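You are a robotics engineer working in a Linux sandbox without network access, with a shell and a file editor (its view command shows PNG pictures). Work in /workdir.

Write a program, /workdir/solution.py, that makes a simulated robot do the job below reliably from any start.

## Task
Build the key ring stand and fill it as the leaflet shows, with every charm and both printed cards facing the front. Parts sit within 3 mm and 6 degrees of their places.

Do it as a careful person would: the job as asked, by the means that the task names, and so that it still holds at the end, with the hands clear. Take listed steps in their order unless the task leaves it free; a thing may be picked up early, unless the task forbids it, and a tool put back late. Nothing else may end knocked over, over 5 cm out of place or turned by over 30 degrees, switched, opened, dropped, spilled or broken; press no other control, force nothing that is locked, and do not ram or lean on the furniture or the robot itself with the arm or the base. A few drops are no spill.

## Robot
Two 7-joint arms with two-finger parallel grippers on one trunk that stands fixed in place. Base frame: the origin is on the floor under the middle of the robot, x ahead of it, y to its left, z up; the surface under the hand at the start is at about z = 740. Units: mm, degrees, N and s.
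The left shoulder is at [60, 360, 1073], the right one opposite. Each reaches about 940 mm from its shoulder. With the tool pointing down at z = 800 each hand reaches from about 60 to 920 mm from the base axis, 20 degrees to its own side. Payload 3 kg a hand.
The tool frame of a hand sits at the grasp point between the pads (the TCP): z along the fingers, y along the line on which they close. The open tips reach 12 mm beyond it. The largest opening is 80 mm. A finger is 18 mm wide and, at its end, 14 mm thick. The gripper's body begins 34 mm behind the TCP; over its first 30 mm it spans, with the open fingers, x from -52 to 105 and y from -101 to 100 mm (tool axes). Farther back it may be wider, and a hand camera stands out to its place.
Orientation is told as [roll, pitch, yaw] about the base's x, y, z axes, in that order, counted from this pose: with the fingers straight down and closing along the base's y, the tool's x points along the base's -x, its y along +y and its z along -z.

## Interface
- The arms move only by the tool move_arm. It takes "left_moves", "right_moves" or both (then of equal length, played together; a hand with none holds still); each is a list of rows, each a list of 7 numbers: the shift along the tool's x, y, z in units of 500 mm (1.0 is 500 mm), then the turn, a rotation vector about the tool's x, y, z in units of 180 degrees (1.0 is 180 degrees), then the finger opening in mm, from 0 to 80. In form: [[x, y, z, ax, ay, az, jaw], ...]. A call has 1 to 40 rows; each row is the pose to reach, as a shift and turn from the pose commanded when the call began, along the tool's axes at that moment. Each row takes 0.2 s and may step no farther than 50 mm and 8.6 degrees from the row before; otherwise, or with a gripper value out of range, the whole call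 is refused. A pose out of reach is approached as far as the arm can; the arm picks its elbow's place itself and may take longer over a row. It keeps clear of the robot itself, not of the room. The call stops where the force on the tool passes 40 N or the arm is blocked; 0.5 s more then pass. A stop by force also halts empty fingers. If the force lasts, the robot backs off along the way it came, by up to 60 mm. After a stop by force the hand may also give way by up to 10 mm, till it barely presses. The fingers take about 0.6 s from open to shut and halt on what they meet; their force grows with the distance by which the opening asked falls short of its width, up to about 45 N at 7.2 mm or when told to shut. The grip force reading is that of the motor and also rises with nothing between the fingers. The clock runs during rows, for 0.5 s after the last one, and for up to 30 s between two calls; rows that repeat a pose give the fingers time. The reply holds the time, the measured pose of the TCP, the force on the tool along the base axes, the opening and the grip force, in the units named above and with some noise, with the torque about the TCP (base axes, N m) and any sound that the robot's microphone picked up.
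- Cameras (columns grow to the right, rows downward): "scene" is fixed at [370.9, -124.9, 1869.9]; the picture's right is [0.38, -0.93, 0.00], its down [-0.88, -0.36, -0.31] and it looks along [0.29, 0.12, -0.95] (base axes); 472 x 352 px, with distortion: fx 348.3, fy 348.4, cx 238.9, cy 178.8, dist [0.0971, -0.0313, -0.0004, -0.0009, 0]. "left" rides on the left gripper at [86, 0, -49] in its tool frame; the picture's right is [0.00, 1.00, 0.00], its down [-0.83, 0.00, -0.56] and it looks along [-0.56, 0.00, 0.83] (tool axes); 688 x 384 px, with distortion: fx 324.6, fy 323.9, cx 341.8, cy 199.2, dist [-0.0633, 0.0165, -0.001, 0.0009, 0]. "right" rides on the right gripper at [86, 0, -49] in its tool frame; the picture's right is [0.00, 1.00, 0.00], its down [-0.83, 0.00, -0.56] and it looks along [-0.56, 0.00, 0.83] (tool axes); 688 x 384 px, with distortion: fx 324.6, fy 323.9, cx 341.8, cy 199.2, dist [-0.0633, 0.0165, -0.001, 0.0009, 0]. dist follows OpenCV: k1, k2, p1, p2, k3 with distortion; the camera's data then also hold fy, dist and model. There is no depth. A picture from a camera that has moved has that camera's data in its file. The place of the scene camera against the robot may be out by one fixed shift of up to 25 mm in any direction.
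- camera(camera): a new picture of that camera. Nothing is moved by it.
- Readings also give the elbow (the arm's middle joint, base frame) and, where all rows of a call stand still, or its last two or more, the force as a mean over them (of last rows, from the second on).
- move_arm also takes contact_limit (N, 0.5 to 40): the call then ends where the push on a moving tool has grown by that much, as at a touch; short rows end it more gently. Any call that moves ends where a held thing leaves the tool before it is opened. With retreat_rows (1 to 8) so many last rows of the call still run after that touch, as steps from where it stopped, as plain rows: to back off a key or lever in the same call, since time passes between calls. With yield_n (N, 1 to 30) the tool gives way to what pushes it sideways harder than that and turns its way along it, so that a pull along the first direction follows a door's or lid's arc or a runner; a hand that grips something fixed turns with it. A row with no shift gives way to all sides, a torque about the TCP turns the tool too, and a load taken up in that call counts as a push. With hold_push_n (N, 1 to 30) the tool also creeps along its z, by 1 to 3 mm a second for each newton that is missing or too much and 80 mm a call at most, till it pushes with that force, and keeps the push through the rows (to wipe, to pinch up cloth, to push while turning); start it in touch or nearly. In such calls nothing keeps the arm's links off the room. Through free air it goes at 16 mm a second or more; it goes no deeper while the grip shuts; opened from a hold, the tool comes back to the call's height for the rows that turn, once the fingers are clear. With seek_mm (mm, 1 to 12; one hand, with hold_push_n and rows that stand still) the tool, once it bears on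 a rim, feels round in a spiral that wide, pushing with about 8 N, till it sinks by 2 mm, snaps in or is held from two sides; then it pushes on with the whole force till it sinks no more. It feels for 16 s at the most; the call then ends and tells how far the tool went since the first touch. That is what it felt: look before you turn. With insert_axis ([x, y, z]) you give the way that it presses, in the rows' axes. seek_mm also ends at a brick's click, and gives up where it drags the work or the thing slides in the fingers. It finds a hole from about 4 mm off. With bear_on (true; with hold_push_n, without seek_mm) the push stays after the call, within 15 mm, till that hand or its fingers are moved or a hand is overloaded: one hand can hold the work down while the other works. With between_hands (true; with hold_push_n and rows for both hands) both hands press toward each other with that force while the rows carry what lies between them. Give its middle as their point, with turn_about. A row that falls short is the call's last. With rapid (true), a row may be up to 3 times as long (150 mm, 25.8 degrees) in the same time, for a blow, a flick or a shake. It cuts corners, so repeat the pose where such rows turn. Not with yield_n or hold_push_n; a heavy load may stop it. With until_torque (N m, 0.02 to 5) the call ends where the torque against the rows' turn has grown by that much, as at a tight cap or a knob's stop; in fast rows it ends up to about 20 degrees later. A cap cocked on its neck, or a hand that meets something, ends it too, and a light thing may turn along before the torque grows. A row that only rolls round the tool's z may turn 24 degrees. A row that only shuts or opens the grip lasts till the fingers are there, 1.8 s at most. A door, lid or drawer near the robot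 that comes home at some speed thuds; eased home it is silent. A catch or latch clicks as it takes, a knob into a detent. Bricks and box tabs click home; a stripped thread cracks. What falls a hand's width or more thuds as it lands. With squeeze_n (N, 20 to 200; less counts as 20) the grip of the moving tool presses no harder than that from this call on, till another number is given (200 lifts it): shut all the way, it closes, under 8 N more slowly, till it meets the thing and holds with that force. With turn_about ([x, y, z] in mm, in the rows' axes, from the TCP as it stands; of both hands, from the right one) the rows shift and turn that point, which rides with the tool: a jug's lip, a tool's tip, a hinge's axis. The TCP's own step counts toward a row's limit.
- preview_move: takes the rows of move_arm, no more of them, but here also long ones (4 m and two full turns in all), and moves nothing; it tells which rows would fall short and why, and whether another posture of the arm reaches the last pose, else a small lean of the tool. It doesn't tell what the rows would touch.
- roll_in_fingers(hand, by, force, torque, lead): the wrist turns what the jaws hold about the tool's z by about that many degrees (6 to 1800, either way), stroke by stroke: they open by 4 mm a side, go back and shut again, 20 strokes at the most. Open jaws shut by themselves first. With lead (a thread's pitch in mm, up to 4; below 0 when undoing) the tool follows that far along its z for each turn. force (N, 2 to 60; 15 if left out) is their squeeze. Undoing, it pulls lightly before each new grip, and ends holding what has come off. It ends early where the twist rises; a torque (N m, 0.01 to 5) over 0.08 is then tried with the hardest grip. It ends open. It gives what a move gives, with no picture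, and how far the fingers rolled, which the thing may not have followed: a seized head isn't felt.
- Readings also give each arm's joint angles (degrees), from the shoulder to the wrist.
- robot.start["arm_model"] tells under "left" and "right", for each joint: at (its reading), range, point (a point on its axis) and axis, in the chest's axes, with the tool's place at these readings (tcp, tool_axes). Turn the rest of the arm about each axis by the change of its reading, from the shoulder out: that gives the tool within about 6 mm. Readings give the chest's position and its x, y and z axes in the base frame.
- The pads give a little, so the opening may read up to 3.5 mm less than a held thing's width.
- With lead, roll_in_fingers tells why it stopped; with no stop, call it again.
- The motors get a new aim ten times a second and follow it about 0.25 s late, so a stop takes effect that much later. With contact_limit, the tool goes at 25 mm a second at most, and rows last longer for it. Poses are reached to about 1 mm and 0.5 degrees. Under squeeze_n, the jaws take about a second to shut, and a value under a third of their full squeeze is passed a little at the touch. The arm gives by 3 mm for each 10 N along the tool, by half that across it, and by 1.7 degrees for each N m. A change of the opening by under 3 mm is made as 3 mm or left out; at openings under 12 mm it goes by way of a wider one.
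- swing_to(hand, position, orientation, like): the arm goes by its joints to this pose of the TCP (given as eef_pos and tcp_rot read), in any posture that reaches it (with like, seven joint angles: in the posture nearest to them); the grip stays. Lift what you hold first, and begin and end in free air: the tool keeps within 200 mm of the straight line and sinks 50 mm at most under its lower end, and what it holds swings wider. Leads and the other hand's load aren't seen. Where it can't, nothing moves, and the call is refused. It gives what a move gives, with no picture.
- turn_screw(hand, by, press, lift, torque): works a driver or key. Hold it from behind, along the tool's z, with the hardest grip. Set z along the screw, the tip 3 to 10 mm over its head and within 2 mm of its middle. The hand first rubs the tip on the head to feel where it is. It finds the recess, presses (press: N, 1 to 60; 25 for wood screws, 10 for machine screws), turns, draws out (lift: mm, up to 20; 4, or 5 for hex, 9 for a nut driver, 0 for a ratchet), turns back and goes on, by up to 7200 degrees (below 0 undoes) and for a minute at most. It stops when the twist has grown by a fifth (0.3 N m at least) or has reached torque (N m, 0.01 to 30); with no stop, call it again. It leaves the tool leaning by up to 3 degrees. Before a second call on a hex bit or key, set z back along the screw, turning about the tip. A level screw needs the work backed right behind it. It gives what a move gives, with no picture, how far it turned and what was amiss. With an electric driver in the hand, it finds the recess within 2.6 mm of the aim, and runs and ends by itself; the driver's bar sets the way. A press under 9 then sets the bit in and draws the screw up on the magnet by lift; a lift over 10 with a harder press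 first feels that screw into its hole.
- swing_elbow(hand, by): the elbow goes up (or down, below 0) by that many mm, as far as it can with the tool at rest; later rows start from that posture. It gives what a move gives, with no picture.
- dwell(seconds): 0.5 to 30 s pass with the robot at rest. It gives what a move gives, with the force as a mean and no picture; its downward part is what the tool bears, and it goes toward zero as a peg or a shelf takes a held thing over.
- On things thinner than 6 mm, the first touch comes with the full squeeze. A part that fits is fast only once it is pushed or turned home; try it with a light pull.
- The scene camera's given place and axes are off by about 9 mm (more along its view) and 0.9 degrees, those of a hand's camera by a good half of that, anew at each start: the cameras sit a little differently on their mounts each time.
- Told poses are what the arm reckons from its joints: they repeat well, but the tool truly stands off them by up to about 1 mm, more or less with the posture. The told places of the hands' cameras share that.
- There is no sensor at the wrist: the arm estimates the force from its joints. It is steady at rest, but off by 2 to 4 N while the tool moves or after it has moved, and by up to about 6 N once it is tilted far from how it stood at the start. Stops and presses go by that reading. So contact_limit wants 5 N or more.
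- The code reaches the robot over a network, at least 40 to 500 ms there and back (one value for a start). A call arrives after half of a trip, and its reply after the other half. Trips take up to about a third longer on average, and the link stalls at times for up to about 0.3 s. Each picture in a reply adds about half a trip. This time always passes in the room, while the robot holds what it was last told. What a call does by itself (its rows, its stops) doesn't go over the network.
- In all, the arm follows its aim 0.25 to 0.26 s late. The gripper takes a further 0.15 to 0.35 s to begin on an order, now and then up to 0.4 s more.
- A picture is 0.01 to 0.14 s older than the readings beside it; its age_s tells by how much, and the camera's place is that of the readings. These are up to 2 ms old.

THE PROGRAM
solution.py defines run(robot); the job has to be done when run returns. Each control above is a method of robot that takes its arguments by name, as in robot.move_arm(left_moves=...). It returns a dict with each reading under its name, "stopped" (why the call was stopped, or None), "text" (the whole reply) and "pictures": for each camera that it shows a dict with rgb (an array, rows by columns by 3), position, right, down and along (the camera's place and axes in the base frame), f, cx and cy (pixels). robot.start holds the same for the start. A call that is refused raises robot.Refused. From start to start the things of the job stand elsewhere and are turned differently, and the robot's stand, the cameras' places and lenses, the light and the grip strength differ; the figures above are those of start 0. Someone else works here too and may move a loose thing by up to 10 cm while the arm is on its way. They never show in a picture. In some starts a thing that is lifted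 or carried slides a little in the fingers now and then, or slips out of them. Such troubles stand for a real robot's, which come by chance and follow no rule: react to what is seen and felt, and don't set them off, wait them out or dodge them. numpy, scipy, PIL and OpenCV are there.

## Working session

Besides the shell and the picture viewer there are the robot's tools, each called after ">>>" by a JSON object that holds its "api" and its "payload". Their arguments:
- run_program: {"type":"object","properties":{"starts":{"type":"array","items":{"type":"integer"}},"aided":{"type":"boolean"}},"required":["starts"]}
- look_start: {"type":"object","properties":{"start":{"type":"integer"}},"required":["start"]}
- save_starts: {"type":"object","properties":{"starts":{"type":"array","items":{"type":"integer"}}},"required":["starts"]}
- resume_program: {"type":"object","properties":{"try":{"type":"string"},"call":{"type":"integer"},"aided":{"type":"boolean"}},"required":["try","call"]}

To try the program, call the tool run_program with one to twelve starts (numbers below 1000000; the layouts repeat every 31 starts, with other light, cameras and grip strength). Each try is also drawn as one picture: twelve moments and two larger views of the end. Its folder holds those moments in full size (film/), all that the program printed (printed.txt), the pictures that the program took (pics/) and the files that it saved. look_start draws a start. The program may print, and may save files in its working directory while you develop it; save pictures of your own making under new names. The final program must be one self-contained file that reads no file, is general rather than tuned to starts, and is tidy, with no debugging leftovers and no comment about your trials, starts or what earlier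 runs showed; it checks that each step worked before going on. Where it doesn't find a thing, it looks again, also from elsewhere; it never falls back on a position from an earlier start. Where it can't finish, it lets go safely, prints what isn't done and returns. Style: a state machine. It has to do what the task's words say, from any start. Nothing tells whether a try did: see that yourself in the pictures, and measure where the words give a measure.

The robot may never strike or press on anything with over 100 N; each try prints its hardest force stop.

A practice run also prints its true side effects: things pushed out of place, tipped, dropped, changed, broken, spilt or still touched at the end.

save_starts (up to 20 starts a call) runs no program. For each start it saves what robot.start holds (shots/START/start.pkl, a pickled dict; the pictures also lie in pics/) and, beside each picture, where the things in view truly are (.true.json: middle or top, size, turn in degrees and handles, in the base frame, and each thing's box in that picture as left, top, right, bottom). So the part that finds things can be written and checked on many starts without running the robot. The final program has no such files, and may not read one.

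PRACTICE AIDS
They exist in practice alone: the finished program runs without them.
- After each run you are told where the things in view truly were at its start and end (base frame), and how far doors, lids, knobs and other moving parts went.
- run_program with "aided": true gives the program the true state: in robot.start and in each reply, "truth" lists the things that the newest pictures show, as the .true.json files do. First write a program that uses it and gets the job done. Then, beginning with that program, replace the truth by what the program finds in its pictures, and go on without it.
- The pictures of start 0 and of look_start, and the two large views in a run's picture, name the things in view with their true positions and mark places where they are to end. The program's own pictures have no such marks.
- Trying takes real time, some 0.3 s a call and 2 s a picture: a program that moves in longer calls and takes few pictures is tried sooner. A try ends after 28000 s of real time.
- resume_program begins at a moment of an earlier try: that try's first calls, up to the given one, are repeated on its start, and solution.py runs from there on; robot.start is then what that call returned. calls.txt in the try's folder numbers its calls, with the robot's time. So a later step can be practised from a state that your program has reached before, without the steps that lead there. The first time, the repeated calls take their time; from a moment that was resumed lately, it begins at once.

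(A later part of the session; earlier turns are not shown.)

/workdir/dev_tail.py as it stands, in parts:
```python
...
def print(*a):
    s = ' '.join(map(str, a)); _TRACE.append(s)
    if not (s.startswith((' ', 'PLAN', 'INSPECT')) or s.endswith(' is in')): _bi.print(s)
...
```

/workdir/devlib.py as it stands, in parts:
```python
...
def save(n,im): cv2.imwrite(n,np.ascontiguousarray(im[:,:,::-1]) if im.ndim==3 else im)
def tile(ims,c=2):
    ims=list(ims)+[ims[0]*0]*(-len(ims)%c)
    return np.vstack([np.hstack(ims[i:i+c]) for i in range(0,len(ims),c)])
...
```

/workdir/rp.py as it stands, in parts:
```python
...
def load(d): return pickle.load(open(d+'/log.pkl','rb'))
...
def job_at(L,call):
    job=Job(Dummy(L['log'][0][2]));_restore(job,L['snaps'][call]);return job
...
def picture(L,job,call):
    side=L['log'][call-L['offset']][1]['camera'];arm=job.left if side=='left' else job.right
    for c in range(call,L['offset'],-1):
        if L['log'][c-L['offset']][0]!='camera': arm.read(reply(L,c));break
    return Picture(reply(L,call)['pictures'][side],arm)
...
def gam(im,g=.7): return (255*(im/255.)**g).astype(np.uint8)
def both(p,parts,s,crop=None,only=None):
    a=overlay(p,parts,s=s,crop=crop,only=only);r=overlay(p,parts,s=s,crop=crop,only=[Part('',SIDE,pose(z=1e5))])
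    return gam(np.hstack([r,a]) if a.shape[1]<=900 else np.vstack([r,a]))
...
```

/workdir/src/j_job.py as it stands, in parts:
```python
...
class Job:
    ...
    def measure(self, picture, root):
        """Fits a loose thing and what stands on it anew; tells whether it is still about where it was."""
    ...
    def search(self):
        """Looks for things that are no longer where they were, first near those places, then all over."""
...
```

```bash
cd /workdir; ls runs/023_start72 | head -20; awk '/PLAN @358|PLAN @359|PLAN @35[0-9]|PLAN @360/{p=1} /PLAN @463/{p=0} p' runs/023_start72/trace.txt | cut -c1-170 | grep -v "cam \| dwel" | head -130
```

```text
calls.txt
film
film.png
log.pkl
pics
printed.txt
solution.py
trace.txt
PLAN @359 left blue -> yellow key ring in row 2 [  0.  11.  52.   0. -90.]
  [take]
    #360 525s move l n20 [663.8 376.7 851.5] e [-0.1 -0.3 -1.6 -0.4  0.1 -0.2] F [-0.9  0.2  0.5] gap 14.3 0.1 
      fit card rack [ 0.81  0.15  0.85  0.06 -0.29 -0.11]
      support card rack 0.94
    #363 528s move l n5 [665.4 377.6 823. ] e [ 0.1  0.6 -0.3  0.1  0.1  0.3] F [ 1.   0.9 -0.8] gap 14.3 0.0 
    #364 530s move l n1 [665.4 377.6 823.1] e [ 0.1  0.6 -0.2  0.1  0.1  0.3] F [ 1.2  0.8 -0.1] gap 1.4 29.4 
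    #365 531s move l n4 [665.2 377.5 845.1] e [-0.1  0.5 -0.2  0.1 -0.   0.4] F [ 0.1  1.  -1.5] gap 1.4 30.0 
  [set_in]
    #366 534s move l n12 [672.1 100.7 910.2] e [ 1.5 -0.2 -0.9  0.2 -0.2  0.3] F [ 0.   0.4 -1.2] gap 1.4 29.7 
      fit base [-0.26 -0.12  0.01  0.08 -0.17  0.37]
      support base 0.93
      fit rail [ 0.08 -0.32  0.16  0.09 -0.03  0.03]
      support rail 1.0
      fit rail [ 0.11 -0.17  0.58  0.06 -0.14  0.06]
      support rail 1.0
      fit grasp [ 0.03  0.15  0.17 -0.06 -0.06 -0.01]
      support blue 0.82
      fit grasp [ 0.62  0.14 -0.21 -0.06 -0.41 -0.01]
      support blue 0.86
    #369 537s move l n3 [669.1 100.3 902.6] e [-0.2 -0.5  0.1  0.3 -0.1 -0.1] F [-0.8  0.1 -0.9] gap 1.4 30.3 
    #370 538s move l n5 [669.6 100.6 894.2] e [ 0.2 -0.5 -0.3  0.3 -0.1 -0.1] F [ 1.7 -0.3 -0.9] gap 1.4 30.0 
    #371 540s move l n5 [669.8 100.8 889.2] e [ 0.4 -0.3  3.7  0.1 -0.3 -0.2] F [0.5 1.  5.7] gap 1.4 30.0 
    #372 541s move l n1 [669.3 101.  889.3] e [-0.1 -0.1  0.4  0.1 -0.2 -0.1] F [ 0.8  0.8 -0.7] gap 1.4 30.3 
    #373 542s move l n1 [669.3 101.2 888.9] e [-0.1  0.1 -0.   0.2 -0.1 -0.1] F [ 0.2  0.5 -1.5] gap 14.3 0.1 
    #374 543s move l n3 [669.2 101.6 918.5] e [-0.2  0.6 -0.4  0.2 -0.1 -0.1] F [-0.2  2.  -2.9] gap 14.3 0.0 
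  [check]
      fit base [ 0.18 -0.05 -0.04  0.09 -0.14  0.02]
      support base 0.91
      fit blue [ 0.12 -0.7   0.4   0.04 -0.1   0.05]
      support blue 0.76
      fit blue [ 0.14 -0.02 -0.67  0.01  1.81  0.74]
      support blue 0.71
  [choose]
PLAN @376 left blue -> blue key ring in row 2 [ 0. 27. 39. 70. 90.]
  [take]
    #377 552s move l n34 [671.8 144.5 885. ] e [ 0.6 -0.3  0.6 -0.3  0.2  0.1] F [ 0.4 -0.1 -1.6] gap 14.3 0.1 
      fit base [-1.21 -0.57  0.24 -0.08 -0.07 -0.15]
      support base 0.89
      fit rail [ 0.21 -0.37  0.48  0.04 -0.13  0.03]
      support rail 0.83
      fit rail [ 0.24 -0.29  0.68  0.04 -0.11  0.04]
      support rail 0.83
    #380 556s move l n5 [669.3 116.  874.9] e [-0.2  0.   0.3 -0.1 -0.1  0.1] F [-0.6 -1.7 -2.5] gap 14.3 0.0 
    #381 557s move l n1 [669.5 116.  874.8] e [-0.   0.   0.2 -0.1 -0.1  0.1] F [-0.3 -2.  -2.4] gap 1.1 29.8 
    #382 558s move l n4 [668.9 116.1 896.6] e [-0.6  0.1 -0.   0.  -0.1  0.1] F [-0.1 -0.4 -2.3] gap 1.1 30.0 
  [set_in]
    #383 559s move l n3 [668.   61.2 897.7] e [ 0.6  1.8  1.4  0.5 -0.3  0.2] F [-0.7  3.9 -1.2] gap 1.4 30.1 
      fit base [-0.09 -0.14 -0.67 -0.07  0.11 -0.  ]
      support base 0.78
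      fit rail [ 0.04  0.21 -0.06  0.04  0.02  0.12]
      support rail 0.62
      fit rail [-0.17 -0.29  0.86 -2.29 -1.93  0.92]
      support rail 0.51
      fit grasp [-0.16  0.12 -0.24 -0.06  0.02 -0.04]
      support blue 0.38
      fit grasp [-0.31  0.    2.36 -0.07 -0.44 -0.07]
      support blue 0.37
    #386 562s move l n3 [667.7  56.6 894.6] e [ 0.  -2.6  6.6 -0.5 -0.4 -0.5] F [ 1.   1.  14.2] gap 1.4 29.7 
    #387 564s move l n5 [667.9  55.2 890.6] e [ 0.2 -5.2 10.6 -0.7 -0.4 -0.6] F [ 0.7 -3.  21.6] gap 1.4 29.9 
    #388 565s move l n3 [667.2  58.6 894.1] e [-0.5 -1.8 -1.4 -0.5  0.1 -0.5] F [-0.1 -1.4 -2.2] gap 1.4 29.4 
set_in: the blue key ring in row 2 does not go in
  [set_in]
    #389 566s move l n1 [667.1  57.1 893.8] e [-0.7 -1.9 -1.7 -0.5  0.1 -0.4] F [-0.1 -0.6 -2.7] gap 1.4 29.9 
      fit base [ 0.24  0.21 -0.45 -0.34 -0.46 -0.04]
      support base 0.86
      fit rail [ 0.   -0.85  0.36  0.09 -0.96  0.12]
      support rail 0.84
      fit rail [-0.07 -1.08 -1.92  3.19 -1.61  0.75]
      support rail 0.8
      fit grasp [-0.15 -0.21 -0.21  0.05  0.01  0.01]
      support blue 0.33
      fit grasp [-1.7  -0.41  0.3   0.08 -0.42  0.02]
      support blue 0.44
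    #392 568s move l n1 [665.8  58.3 889.7] e [-0.2 -0.3  1.2 -0.1  0.   0.1] F [-1.  -0.7 -1. ] gap 1.4 30.4 
    #393 570s move l n5 [666.5  58.7 889. ] e [ 0.4 -0.   8.5 -0.  -0.1  0.1] F [-2.9  0.9 15.7] gap 1.4 30.3 
    #394 571s move l n3 [665.6  58.4 896. ] e [-0.5 -0.3  0.  -0.1  0.1  0.1] F [-0.4 -1.4 -2.9] gap 1.4 30.2 
set_in: the blue key ring in row 2 does not go in
  [set_in]
    #395 573s move l n4 [667.9 114.7 897.2] e [-1.  -1.7  2.  -0.6 -0.2  0.2] F [ 0.4 -6.8  1.3] gap 1.4 30.0 
      fit base [-0.55  0.69 -0.55 -0.11  0.03 -0.07]
      support base 0.74
  [search]
    #398 580s move l n27 [ 616.6    3.8 1077.7] e [ 0.9 -0.1 -2.3  0.7  0.3 -0. ] F [ 1.   1.1 -2.1] gap 1.4 29.9 
      fit base [ 0.49  1.66  0.11  0.12 -0.21  0.22]
      support base 0.81
      support base 0.3
  [set_in]
    #401 588s move l n27 [671.  117.5 897.4] e [ 1.6  0.3  0.8  0.  -0.2 -0.2] F [-0.4  2.1  1. ] gap 1.4 30.4 
      fit base [-0.62 -1.42 -0.56 -0.22 -0.22 -0.14]
      support base 0.82
      fit rail [ 0.37  0.19  0.07 -0.01 -0.5   0.36]
      support rail 0.56
      fit rail [ 0.18  0.18  3.22 -1.19 -3.29  0.69]
      support rail 0.66
      fit grasp [-0.16 -0.08 -0.12 -0.04 -0.01 -0.1 ]
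      support blue 0.48
      fit grasp [-0.65 -0.03  2.   -0.05 -1.27 -0.09]
      support blue 0.48
    #404 591s move l n3 [669.  118.1 888.9] e [ 0.7  1.6  1.   0.6 -0.3  0.3] F [2.8 2.4 3. ] gap 1.4 29.7 
    #405 593s move l n5 [668.5 117.2 881.5] e [ 0.6  1.5  1.6  0.6 -0.3  0.2] F [ 1.2 -1.1  3.2] gap 1.4 30.5 
    #406 594s move l n5 [669.3 117.3 880.1] e [ 1.4  1.6  9.2 -0.5 -0.6  0.1] F [-1.2  2.4 22.2] gap 1.4 30.2 
    #407 595s move l n3 [669.4 118.8 878.2] e [ 1.5  3.1 10.8 -0.5 -0.6  0.2] F [-1.6  4.2 25.6] gap 1.4 29.5 
    #408 597s move l n3 [668.  117.  878.7] e [ 0.1  1.3  0.8  0.2 -0.4  0.2] F [ 1.9 -1.6  1.3] gap 1.4 29.7 
    #409 598s move l n1 [668.4 117.7 879.8] e [ 0.5  2.   1.9  0.4 -0.6  0.2] F [ 0.8 -3.3 -2.6] gap 14.3 0.1 
    #410 600s move l n3 [667.6 143.2 887. ] e [-1.  -0.7 -1.1 -0.2 -0.1  0.2] F [-0.8 -1.8 -3. ] gap 14.3 0.1 
  [check]
  [choose]
PLAN @410 left blue -> blue key ring in row 2 [ 0. 27. 39. 70. 90.]
  [take]
    #411 600s move l n1 [669.  144.4 883.3] e [-1.1 -0.8  0.1 -0.3 -0.  -0. ] F [ 1.3 -2.4 -1.9] gap 14.3 0.1 
      fit base [-0.28  0.08  0.3  -0.18 -0.1  -0.17]
      support base 0.85
      fit rail [-0.14 -0.67  0.33  0.03  0.09  0.04]
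      support rail 0.77
      fit rail [-0.1  -0.76  0.72  0.05  4.4  -0.13]
      support rail 0.76
    #414 604s move l n5 [670.7 119.8 880.2] e [ 1.5  3.5  5.9 -0.2  0.1  0.2] F [-2.2  5.6 11.4] gap 14.6 1.1 
    #415 605s move l n1 [671.6 118.7 880.3] e [ 2.4  2.4  6.  -0.1  0.   0.3] F [-0.1  3.4 10.8] gap 1.4 30.2 
    #416 606s move l n4 [669.9 116.4 896.1] e [ 0.7  0.1 -0.2  0.3  0.2  0.2] F [ 2.2  0.2 -3.9] gap 1.4 29.9 
  [set_in]
    #417 608s move l n3 [667.4  62.8 901.8] e [ 0.1  0.3 -0.3  0.3  0.3  0.2] F [ 0.5 -2.6 -2.4] gap 1.4 30.0 
      fit base [ 0.32 -0.43 -0.31 -0.42 -0.32  0.13]
      support base 0.87
      fit rail [ 0.01 -0.77  0.32 -0.11  0.06  0.12]
      support rail 0.83
      fit rail [-0.05 -0.86  2.29  0.94 -2.45  0.45]
      support rail 0.71
      fit grasp [-0.12 -0.21 -0.07  0.05 -0.01 -0.02]
      support blue 0.64
```

```bash
cd /workdir; cat t22.py; python t22.py runs/023_start72 379 385 391 397 403 413
```

```text
from rp import *
L=load(sys.argv[1]);ims=[]
for k in map(int,sys.argv[2:]):
    s=L['log'][k-L['offset']][1]['camera'];im=gam(L['log'][k-L['offset']][2]['pictures'][s]['rgb']).copy()
    cv2.putText(im,str(k),(5,20),0,.7,(255,255,0),2);ims.append(im)
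save('v/p.png',tile(ims,2))
```

View /workdir/v/p.png

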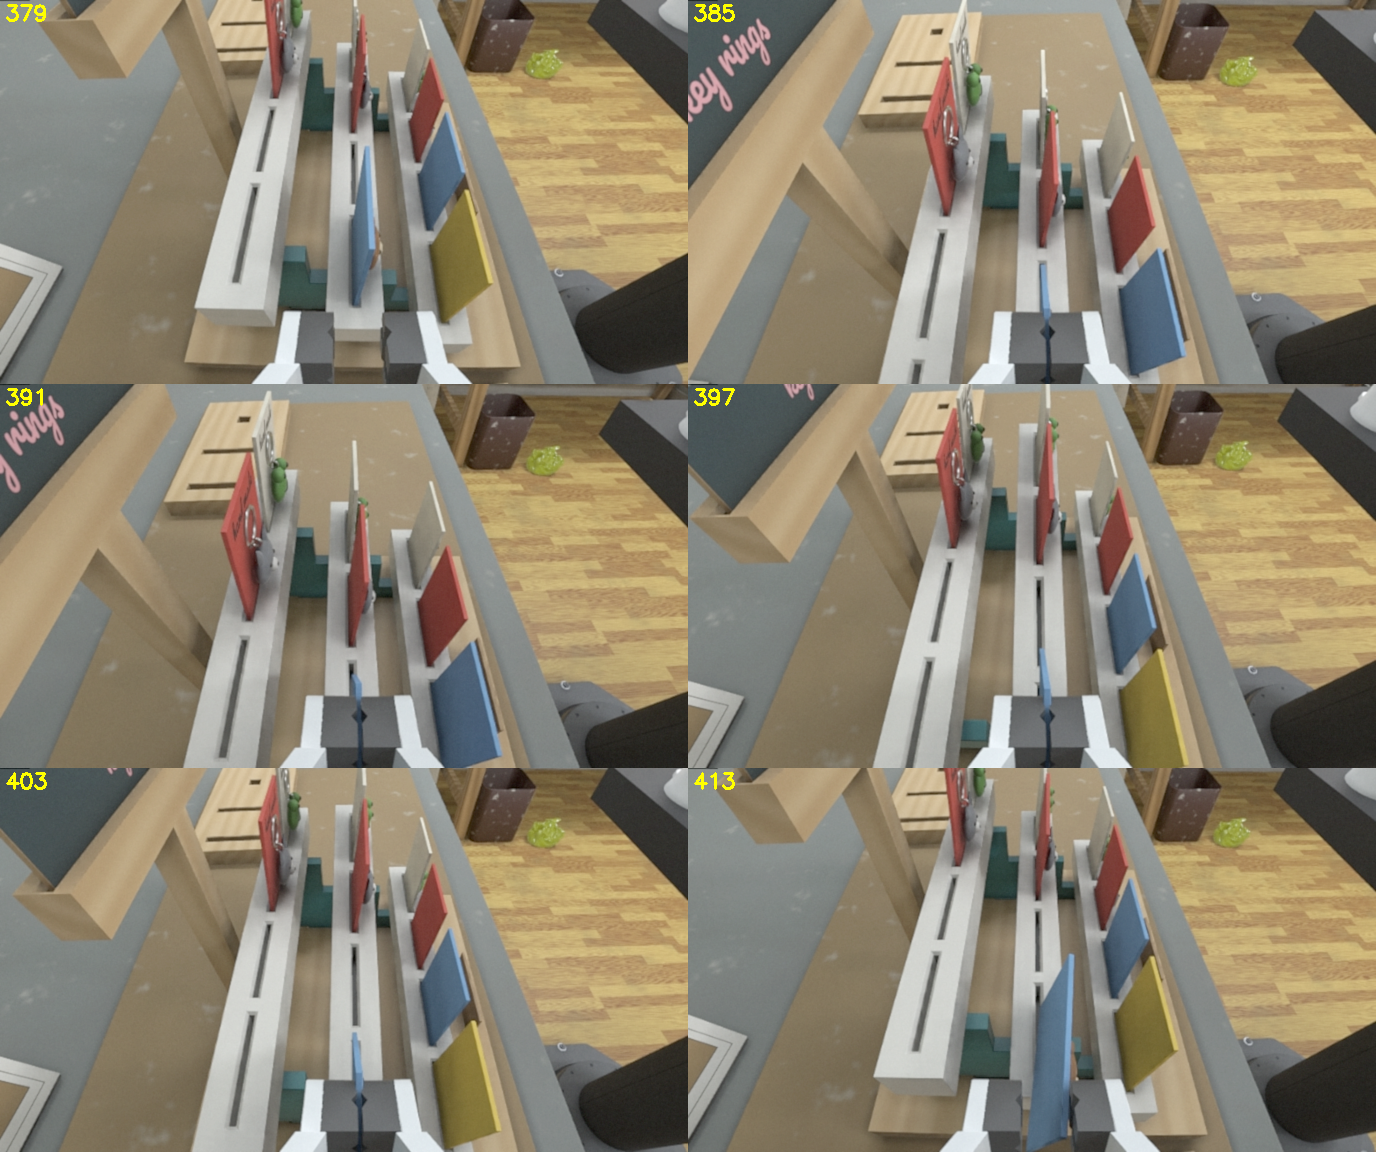

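```bash
cd /workdir; awk '/PLAN @427/{p=1} /PLAN @463/{p=0} p' runs/023_start72/trace.txt | cut -c1-150 | grep -v "dwel" | head -42; tail -30 runs/023_start72/printed.txt | cut -c1-200 | tail -8; ls runs/023_start72/film; python t22.py runs/023_start72 426 436 445 456
```

```text
PLAN @427 left blue -> yellow key ring in row 2 [  0.  11.  52.   0. -90.]
  [take]
    #428 626s move l n37 [741.  248.9 854.1] e [ 0.5 -0.3  0.6  0.1 -0.1 -0.2] F [ 1.1 -0.1 -1.1] gap 14.3 0.1 
    #430 cam left
      fit card rack [-0.39  0.    1.1  -0.14 -0.28 -0.06]
      support card rack 0.98
    #431 629s move l n5 [740.  249.5 824. ] e [-0.3  0.1  0.2  0.   0.3 -0.1] F [ 1.6  0.5 -1.6] gap 14.3 0.0 
    #432 630s move l n1 [740.  249.6 823.9] e [-0.3  0.2  0.1  0.   0.2 -0.1] F [ 1.8  0.5 -1.8] gap 1.4 30.0 
    #433 631s move l n4 [740.  249.5 845.9] e [-0.3  0.1  0.1  0.   0.2 -0.1] F [ 0.6 -1.7 -1.3] gap 1.4 29.8 
  [set_in]
    #434 634s move l n10 [668.9 101.2 909.8] e [0.  0.1 0.1 0.1 0.  0.2] F [1.2 0.3 0.3] gap 1.4 29.9 
    #436 cam left
      fit base [ 1.24  0.53  0.27 -0.07 -0.21  0.32]
      support base 0.87
      fit rail [-0.49 -0.66  0.19  0.14 -0.03  0.05]
      support rail 0.97
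      fit rail [-0.58 -0.54  0.42  0.18 -0.1   0.02]
      support rail 0.97
      fit grasp [ 0.05  0.26  0.06 -0.11 -0.   -0.  ]
      support blue 0.68
      fit grasp [ 0.34  0.26 -0.16 -0.11 -0.18 -0.  ]
      support blue 0.68
    #437 637s move l n1 [668.7 100.4 902.3] e [ 0.2 -0.2 -0.4 -0.2 -0.1 -0.1] F [3.  1.5 0.9] gap 1.4 30.1 
    #438 638s move l n5 [669.9 100.4 899.4] e [ 1.5 -0.3  4.7 -0.4 -0.1 -0. ] F [0.3 2.  8.1] gap 1.4 29.7 
    #439 641s move l n10 [670.1 100.3 899.2] e [ 1.7 -0.4  4.5 -0.5 -0.1 -0. ] F [1.4 1.7 7.9] gap 1.4 29.7 
    #440 643s move l n10 [670.2 100.4 899. ] e [ 1.8 -0.3  4.3 -0.4 -0.1 -0. ] F [1.  3.1 7.6] gap 1.4 30.3 
    #441 646s move l n10 [669.9 100.7 898.8] e [ 1.5  0.   4.1 -0.5 -0.2  0.1] F [1.1 0.9 9.5] gap 1.4 29.5 
    #442 647s move l n3 [668.5 100.5 909.9] e [ 0.1 -0.2 -0.3 -0.2  0.  -0.1] F [ 0.4  0.7 -0.3] gap 1.4 30.3 
set_in: the yellow key ring in row 2 does not go in
  [set_in]
    #443 648s move l n1 [669.4 101.5 910.1] e [ 0.2  0.2  0.3 -0.   0.1 -0.2] F [-0.1  0.6 -0.1] gap 1.4 29.6 
    #445 cam left
      fit base [-0.27 -0.13  0.64 -0.03 -0.2  -0.14]
      support base 0.88
      fit rail [-0.41 -0.63  0.14  0.08 -0.01 -0.02]
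      support rail 0.94
      fit rail [-0.54 -0.55  0.42  0.04  0.05 -0.09]
      support rail 0.95
      fit grasp [-0.02 -0.06  0.06  0.03 -0.03  0.  ]
      support blue 0.8
      fit grasp [-0.18 -0.07 -1.06  0.03  0.18  0.01]
      support blue 0.8
set_in: the yellow key ring in row 2 does not go in
set_in: the yellow key ring in row 2 does not go in
set_in: the yellow key ring in row 2 does not go in
set_in: the yellow key ring in row 2 does not go in
set_in: the yellow key ring in row 2 does not go in
set_in: the yellow key ring in row 2 does not go in
not done: blue key ring in row 3, yellow key ring in row 3, yellow key ring in row 2
END 926.4
00_0s.png
01_48s.png
02_71s.png
03_108s.png
04_159s.png
05_237s.png
06_295s.png
07_408s.png
08_562s.png
09_733s.png
10_814s.png
11_926s.pngTraceback (most recent call last):
  File "/workdir/t22.py", line 4, in <module>
    s=L['log'][k-L['offset']][1]['camera'];im=gam(L['log'][k-L['offset']][2]['pictures'][s]['rgb']).copy()
      ~~~~~~~~~~~~~~~~~~~~~~~~~~^^^^^^^^^^
KeyError: 'camera'
```

View /workdir/runs/023_start72/film.png

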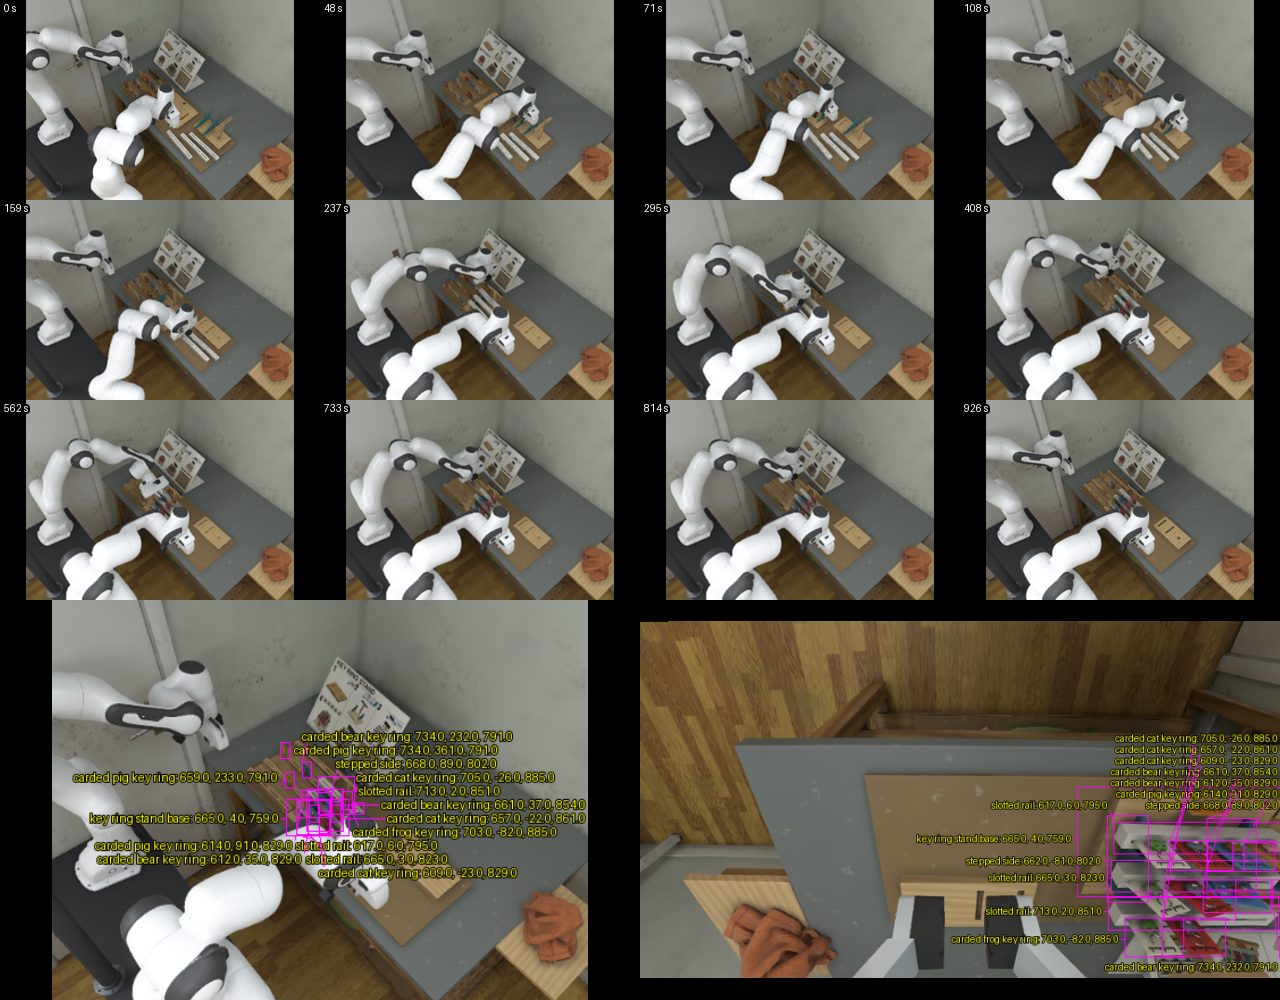

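```bash
cd /workdir; awk '/#417 /{p=1} /PLAN @427/{p=0} p' runs/023_start72/trace.txt | cut -c1-150 | grep -v "dwel"; awk '/PLAN @281/{p=1} /PLAN @321|PLAN @32[0-9]/{p=0} p' runs/023_start72/trace.txt | cut -c1-150 | grep -v "dwel\| cam " | sed -n 18,70p; python t22.py runs/023_start72 419 427 436 456
```

```text
    #417 608s move l n3 [667.4  62.8 901.8] e [ 0.1  0.3 -0.3  0.3  0.3  0.2] F [ 0.5 -2.6 -2.4] gap 1.4 30.0 
    #419 cam left
      fit base [ 0.32 -0.43 -0.31 -0.42 -0.32  0.13]
      support base 0.87
      fit rail [ 0.01 -0.77  0.32 -0.11  0.06  0.12]
      support rail 0.83
      fit rail [-0.05 -0.86  2.29  0.94 -2.45  0.45]
      support rail 0.71
      fit grasp [-0.12 -0.21 -0.07  0.05 -0.01 -0.02]
      support blue 0.64
      fit grasp [-4.56 -0.08 -1.39  0.03 -1.64 -0.  ]
      support blue 0.73
    #420 610s move l n1 [666.9  61.3 894.2] e [ 0.1 -0.4  0.2 -0.1 -0.3  0.1] F [ 0.8 -0.7 -2.9] gap 1.4 30.2 
    #421 612s move l n5 [666.9  61.6 886.7] e [ 0.2 -0.4  0.7 -0.1 -0.3 -0. ] F [ 0.2 -1.8 -2. ] gap 1.4 29.8 
    #422 613s move l n5 [667.3  61.7 879.7] e [ 0.6 -0.3  2.7 -0.5 -0.3 -0. ] F [-1.3 -0.8  4.9] gap 1.4 29.9 
    #423 614s move l n1 [667.   61.7 880. ] e [ 0.3 -0.3  0.6 -0.3 -0.3 -0. ] F [-0.4 -2.1 -0.2] gap 1.4 30.1 
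    #424 615s move l n1 [666.7  61.5 878.9] e [-0.  -0.5 -0.5 -0.3 -0.3 -0. ] F [-0.5 -2.5 -1.8] gap 14.3 0.0 
    #425 616s move l n3 [667.5  90.1 888.7] e [-0.1 -0.1 -0.7 -0.3 -0.3  0.1] F [ 0.9 -1.7 -2.1] gap 14.3 0.1 
  [check]
    #427 cam left
      fit base [-0.09  0.33  0.48 -0.2  -0.13 -0.1 ]
      support base 0.84
      fit blue [ 0.19 -0.19  0.06  0.01  0.03 -0.06]
      support blue 0.37
      fit blue [-1.52  0.27 -0.7  -0.36  4.53  0.54]
      support blue 0.77
blue key ring in row 2 is in
  [choose]
      support rail 0.97
      fit grasp [ 0.07  0.07  0.19 -0.08 -0.02  0.03]
      support red 0.69
      fit grasp [-0.14  0.2   3.06 -0.06 -1.75  0.02]
      support red 0.82
    #293 419s move l n1 [663.2 -92.7 903.4] e [-0.1 -0.2  0.6  0.   0.   0.2] F [0.2 1.6 1.1] gap 1.1 30.1 
    #294 421s move l n5 [663.6 -94.6 899.2] e [ 0.3 -2.1  4.4 -0.6 -0.1  0.1] F [-0.3 -0.9  5.2] gap 1.1 30.3 
    #295 424s move l n10 [663.8 -93.2 898.2] e [ 0.5 -0.7  3.4 -0.4 -0.1  0.2] F [-1.  -1.8  3.4] gap 1.1 30.0 
    #296 426s move l n10 [663.7 -92.1 895.3] e [0.4 0.4 0.5 0.  0.  0.2] F [-0.1  0.2 -2.7] gap 1.1 30.0 
    #297 428s move l n5 [664.1 -93.2 892.2] e [ 0.8 -0.7  6.4  0.2 -0.2  0.2] F [-0.4  0.7  6.8] gap 1.1 30.4 
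    #298 429s move l n3 [664.4 -93.7 892. ] e [ 1.1 -1.2  9.7  0.1 -0.3  0.2] F [-0.5  1.7 11.3] gap 1.1 30.5 
    #299 430s move l n3 [663.6 -91.9 892. ] e [0.3 0.6 0.3 0.  0.  0.2] F [ 1.4 -0.8 -1.7] gap 1.1 29.8 
    #300 431s move l n1 [663.6 -91.9 892. ] e [0.3 0.6 0.3 0.  0.  0.2] F [ 1.6 -0.5 -2.5] gap 14.3 0.0 
    #301 432s move l n3 [663.9 -92.1 921.8] e [0.  0.6 0.1 0.  0.  0.2] F [-0.5  0.8  0. ] gap 14.3 0.1 
  [check]
      fit base [ 0.17  0.2   0.32  0.03 -0.16  0.03]
      support base 0.86
      fit red [ 0.07  0.36 -0.1  -0.03 -0.1   0.25]
      support red 0.43
      fit red [ 0.1  -0.16  1.31  0.03  2.21  0.42]
      support red 0.92
  [choose]
PLAN @303 right red -> red key ring in row 3 [  0. -27.  39.  70. -90.]
  [take]
    #304 438s move l n18 [ 641.2  240.3 1059.4] e [ 1.2  0.3 -0.6 -0.2  0.  -0.1] F [ 0.5  0.3 -1.2] gap 14.3 0.0 
    #305 440s swin l n0 [ 439.4  345.  1060.2] e [-200.6  105.     0.2   -0.1   -0.     0.2] F [-0.4  0.3 -0.4] gap 14.3 0.0 
    #306 445s move r n22 [ 660.1 -137.6  882.4] e [-0.8 -1.4 -2.1 -0.   0.3 -0.1] F [ 3.1 -0.6 -1.9] gap 14.0 0.2 
      fit base [-0.8   0.53 -0.39  0.15 -0.13 -0.06]
      support base 0.9
      fit rail [-0.07 -0.69  0.23  0.14  0.28 -0.08]
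      support rail 0.95
      fit rail [-0.02 -1.3   1.88 -0.53  2.31 -0.02]
      support rail 0.97
    #309 448s move r n5 [ 661.4 -108.3  872.6] e [ 0.4  0.2 -0.7 -0.3 -0.1 -0. ] F [ 2.6 -0.4 -1.2] gap 14.0 0.0 
    #310 450s move r n1 [ 661.4 -108.3  872.6] e [ 0.4  0.2 -0.7 -0.3 -0.  -0.1] F [ 2.5 -0.5 -1. ] gap 1.1 30.1 
    #311 451s move r n4 [ 661.2 -108.   894.9] e [ 0.2  0.5 -0.4 -0.3 -0.  -0.1] F [ 3.4  0.4 -2.4] gap 1.1 30.1 
  [set_in]
    #312 453s move r n7 [711.3 -52.  922.1] e [ 0.2  0.4 -0.8 -0.1  0.2 -0. ] F [ 3.7  1.3 -3.5] gap 1.1 30.0 
      fit base [ 0.23 -0.12 -0.82  0.21 -0.21  0.02]
      support base 0.88
      fit rail [-0.12  0.34  0.24  0.12  0.    0.05]
      support rail 0.99
      fit rail [-0.13 -0.15  1.14 -0.09  0.05  0.05]
      support rail 0.99
      fit grasp [ 1.02  0.12  0.64 -0.09  0.1   0.03]
      support red 0.89
      fit grasp [ 0.94  0.13  0.9  -0.09  0.72  0.02]
      support red 0.88
    #315 456s move r n1 [710.9 -52.8 914.1] e [ 0.   0.5 -0.3  0.2 -0.   0.3] F [ 4. -1. -2.] gap 1.1 30.7 
    #316 457s move r n5 [710.9 -52.9 906.4] e [ 0.   0.6  0.   0.2 -0.   0.2] F [ 4.3 -0.3 -2.4] gap 1.1 30.6 
    #317 459s move r n5 [710.9 -52.7 900.7] e [ 0.   0.8  3.3  0.3 -0.1  0.3] F [ 3.4 -0.5  4.1] gap 1.1 29.8 
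    #318 460s move r n1 [711.  -52.7 900.8] e [0.1 0.8 0.4 0.2 0.  0.3] F [ 4.2  0.  -1.2] gap 1.1 29.8 
    #319 461s move r n1 [711.  -52.8 900.7] e [ 0.1  0.7  0.3  0.2 -0.   0.2] F [ 4.2 -0.1 -2. ] gap 14.0 0.1 Traceback (most recent call last):
  File "/workdir/t22.py", line 4, in <module>
    s=L['log'][k-L['offset']][1]['camera'];im=gam(L['log'][k-L['offset']][2]['pictures'][s]['rgb']).copy()
      ~~~~~~~~~~~~~~~~~~~~~~~~~~^^^^^^^^^^
KeyError: 'camera'
```

View /workdir/v/p.png

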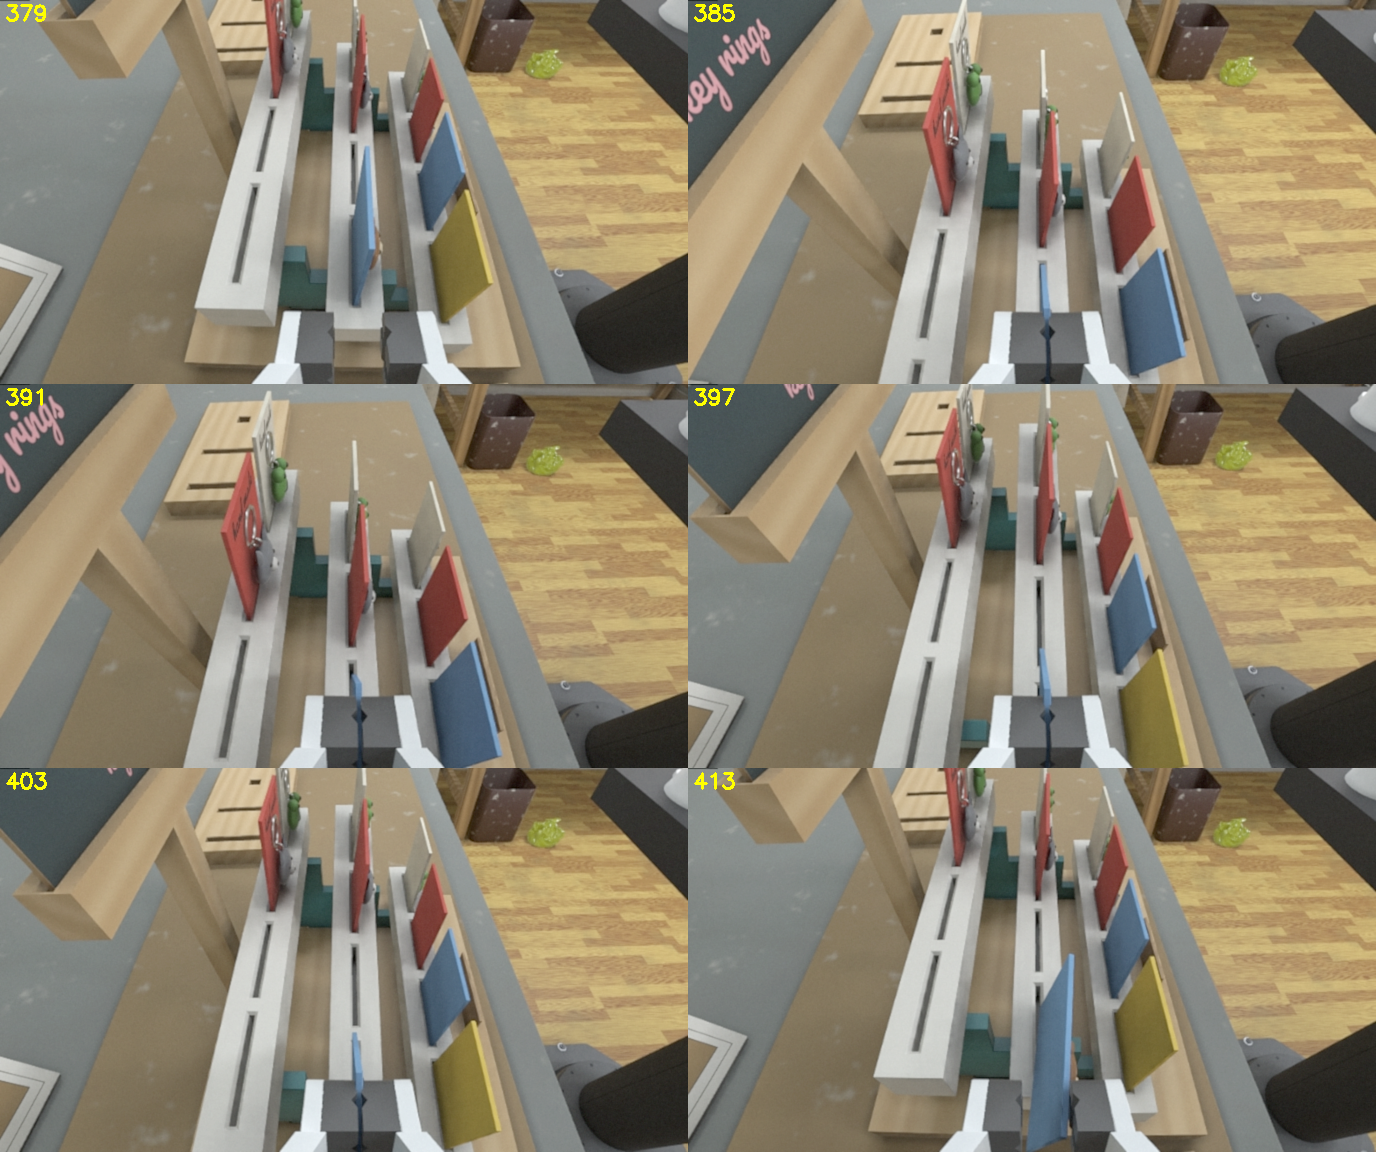

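```bash
cd /workdir; cat > t22.py <<'E'
from rp import *
L=load(sys.argv[1]);ims=[]
for k in map(int,sys.argv[2:]):
    k=min((c for c in range(L['offset']+1,L['offset']+len(L['log'])) if L['log'][c-L['offset']][0]=='camera'),key=lambda c:abs(c-k))
    s=L['log'][k-L['offset']][1]['camera'];im=gam(L['log'][k-L['offset']][2]['pictures'][s]['rgb']).copy()
    cv2.putText(im,str(k),(5,20),0,.7,(255,255,0),2);ims.append(im)
save('v/p.png',tile(ims,2))
E
python t22.py runs/023_start72 419 427 436 462
```

```text
(no output)
```

View /workdir/v/p.png

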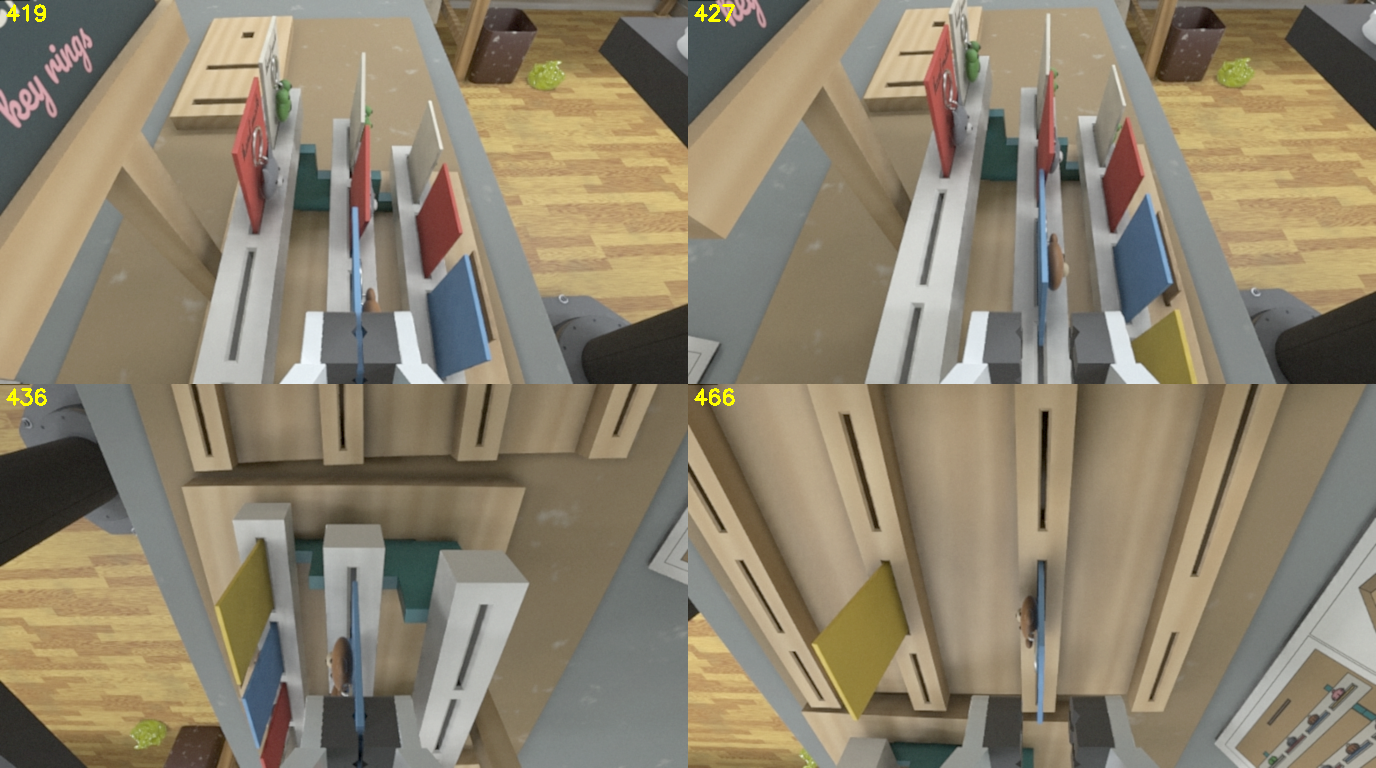

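```bash
cd /workdir; python - <<'E'
import glob,re,collections
import numpy as np
for f in sorted(glob.glob('runs/02[2-7]*/trace.txt')):
    L=[l.strip() for l in open(f)];out=[];n=0
    for i,l in enumerate(L):
        if l.startswith('fit grasp') and i+3<len(L) and L[i+2].startswith('fit grasp') and L[i-1].startswith('support') and not L[i-2].startswith('fit grasp'):
            k=L[i+1].split()[1]
            if k in('side','rail','post'): continue
            a,b=float(L[i+1].split()[-1]),float(L[i+3].split()[-1]);v=[float(x) for x in re.search(r'\[(.*)\]',L[i+2])[1].split()];n+=1
            if a<.62 or b-a>.07: out.append(f'{k[:2]} {a}/{b}({v[0]:.0f},{v[2]:.0f},{v[4]:.0f})')
    if n: print(f[5:-10],n,*out)
E
```

```text
023_start65 20 pr 0.67/0.83(4,0,6) pr 0.34/0.77(5,2,3) re 0.57/0.56(0,-0,0) wh 0.55/0.58(1,1,-1) bl 0.77/0.86(-1,1,-1)
023_start66 18 si 0.73/0.82(1,-3,-0) bl 0.54/0.57(0,-1,1)
023_start68 18 bl 0.69/0.8(1,-4,-0) re 0.74/0.86(2,-4,0)
023_start71 17 ye 0.68/0.82(0,-1,-0) bl 0.87/0.98(1,1,1)
023_start72 35 re 0.69/0.82(-0,3,-2) wh 0.74/0.81(0,0,-0) bl 0.38/0.37(-0,2,-0) bl 0.33/0.44(-2,0,-0) bl 0.48/0.48(-1,2,-1) bl 0.64/0.73(-5,-1,-2)
023_start73 15 pr 0.61/0.68(0,2,-2)
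023_start74 19 bl 0.6/0.59(-0,1,0)
023_start76 18 re 0.78/0.86(1,0,0)
023_start80 19 si 0.81/0.91(-0,2,-2) re 0.58/0.59(-1,-0,0)
024_start74 12
026_start74 3
027_start74 6 si 0.71/0.85(-5,2,-1)
```

```bash
cd /workdir; cat > t33.py <<'E'
from rp import *
ims=[]
for d in sys.argv[1:]:
    L=load(d);job=job_at(L,max(L['snaps']))
    k=max(c for c in range(L['offset']+1,L['offset']+len(L['log'])) if L['log'][c-L['offset']][0]=='camera')
    p=picture(L,job,k);job.measure(p,job.base)
    ims.append(both(p,job.parts,2,crop=(170,0,520,340)))
save('v/p.png',np.vstack(ims))
E
python t33.py runs/023_start65
```

```text
(no output)
```

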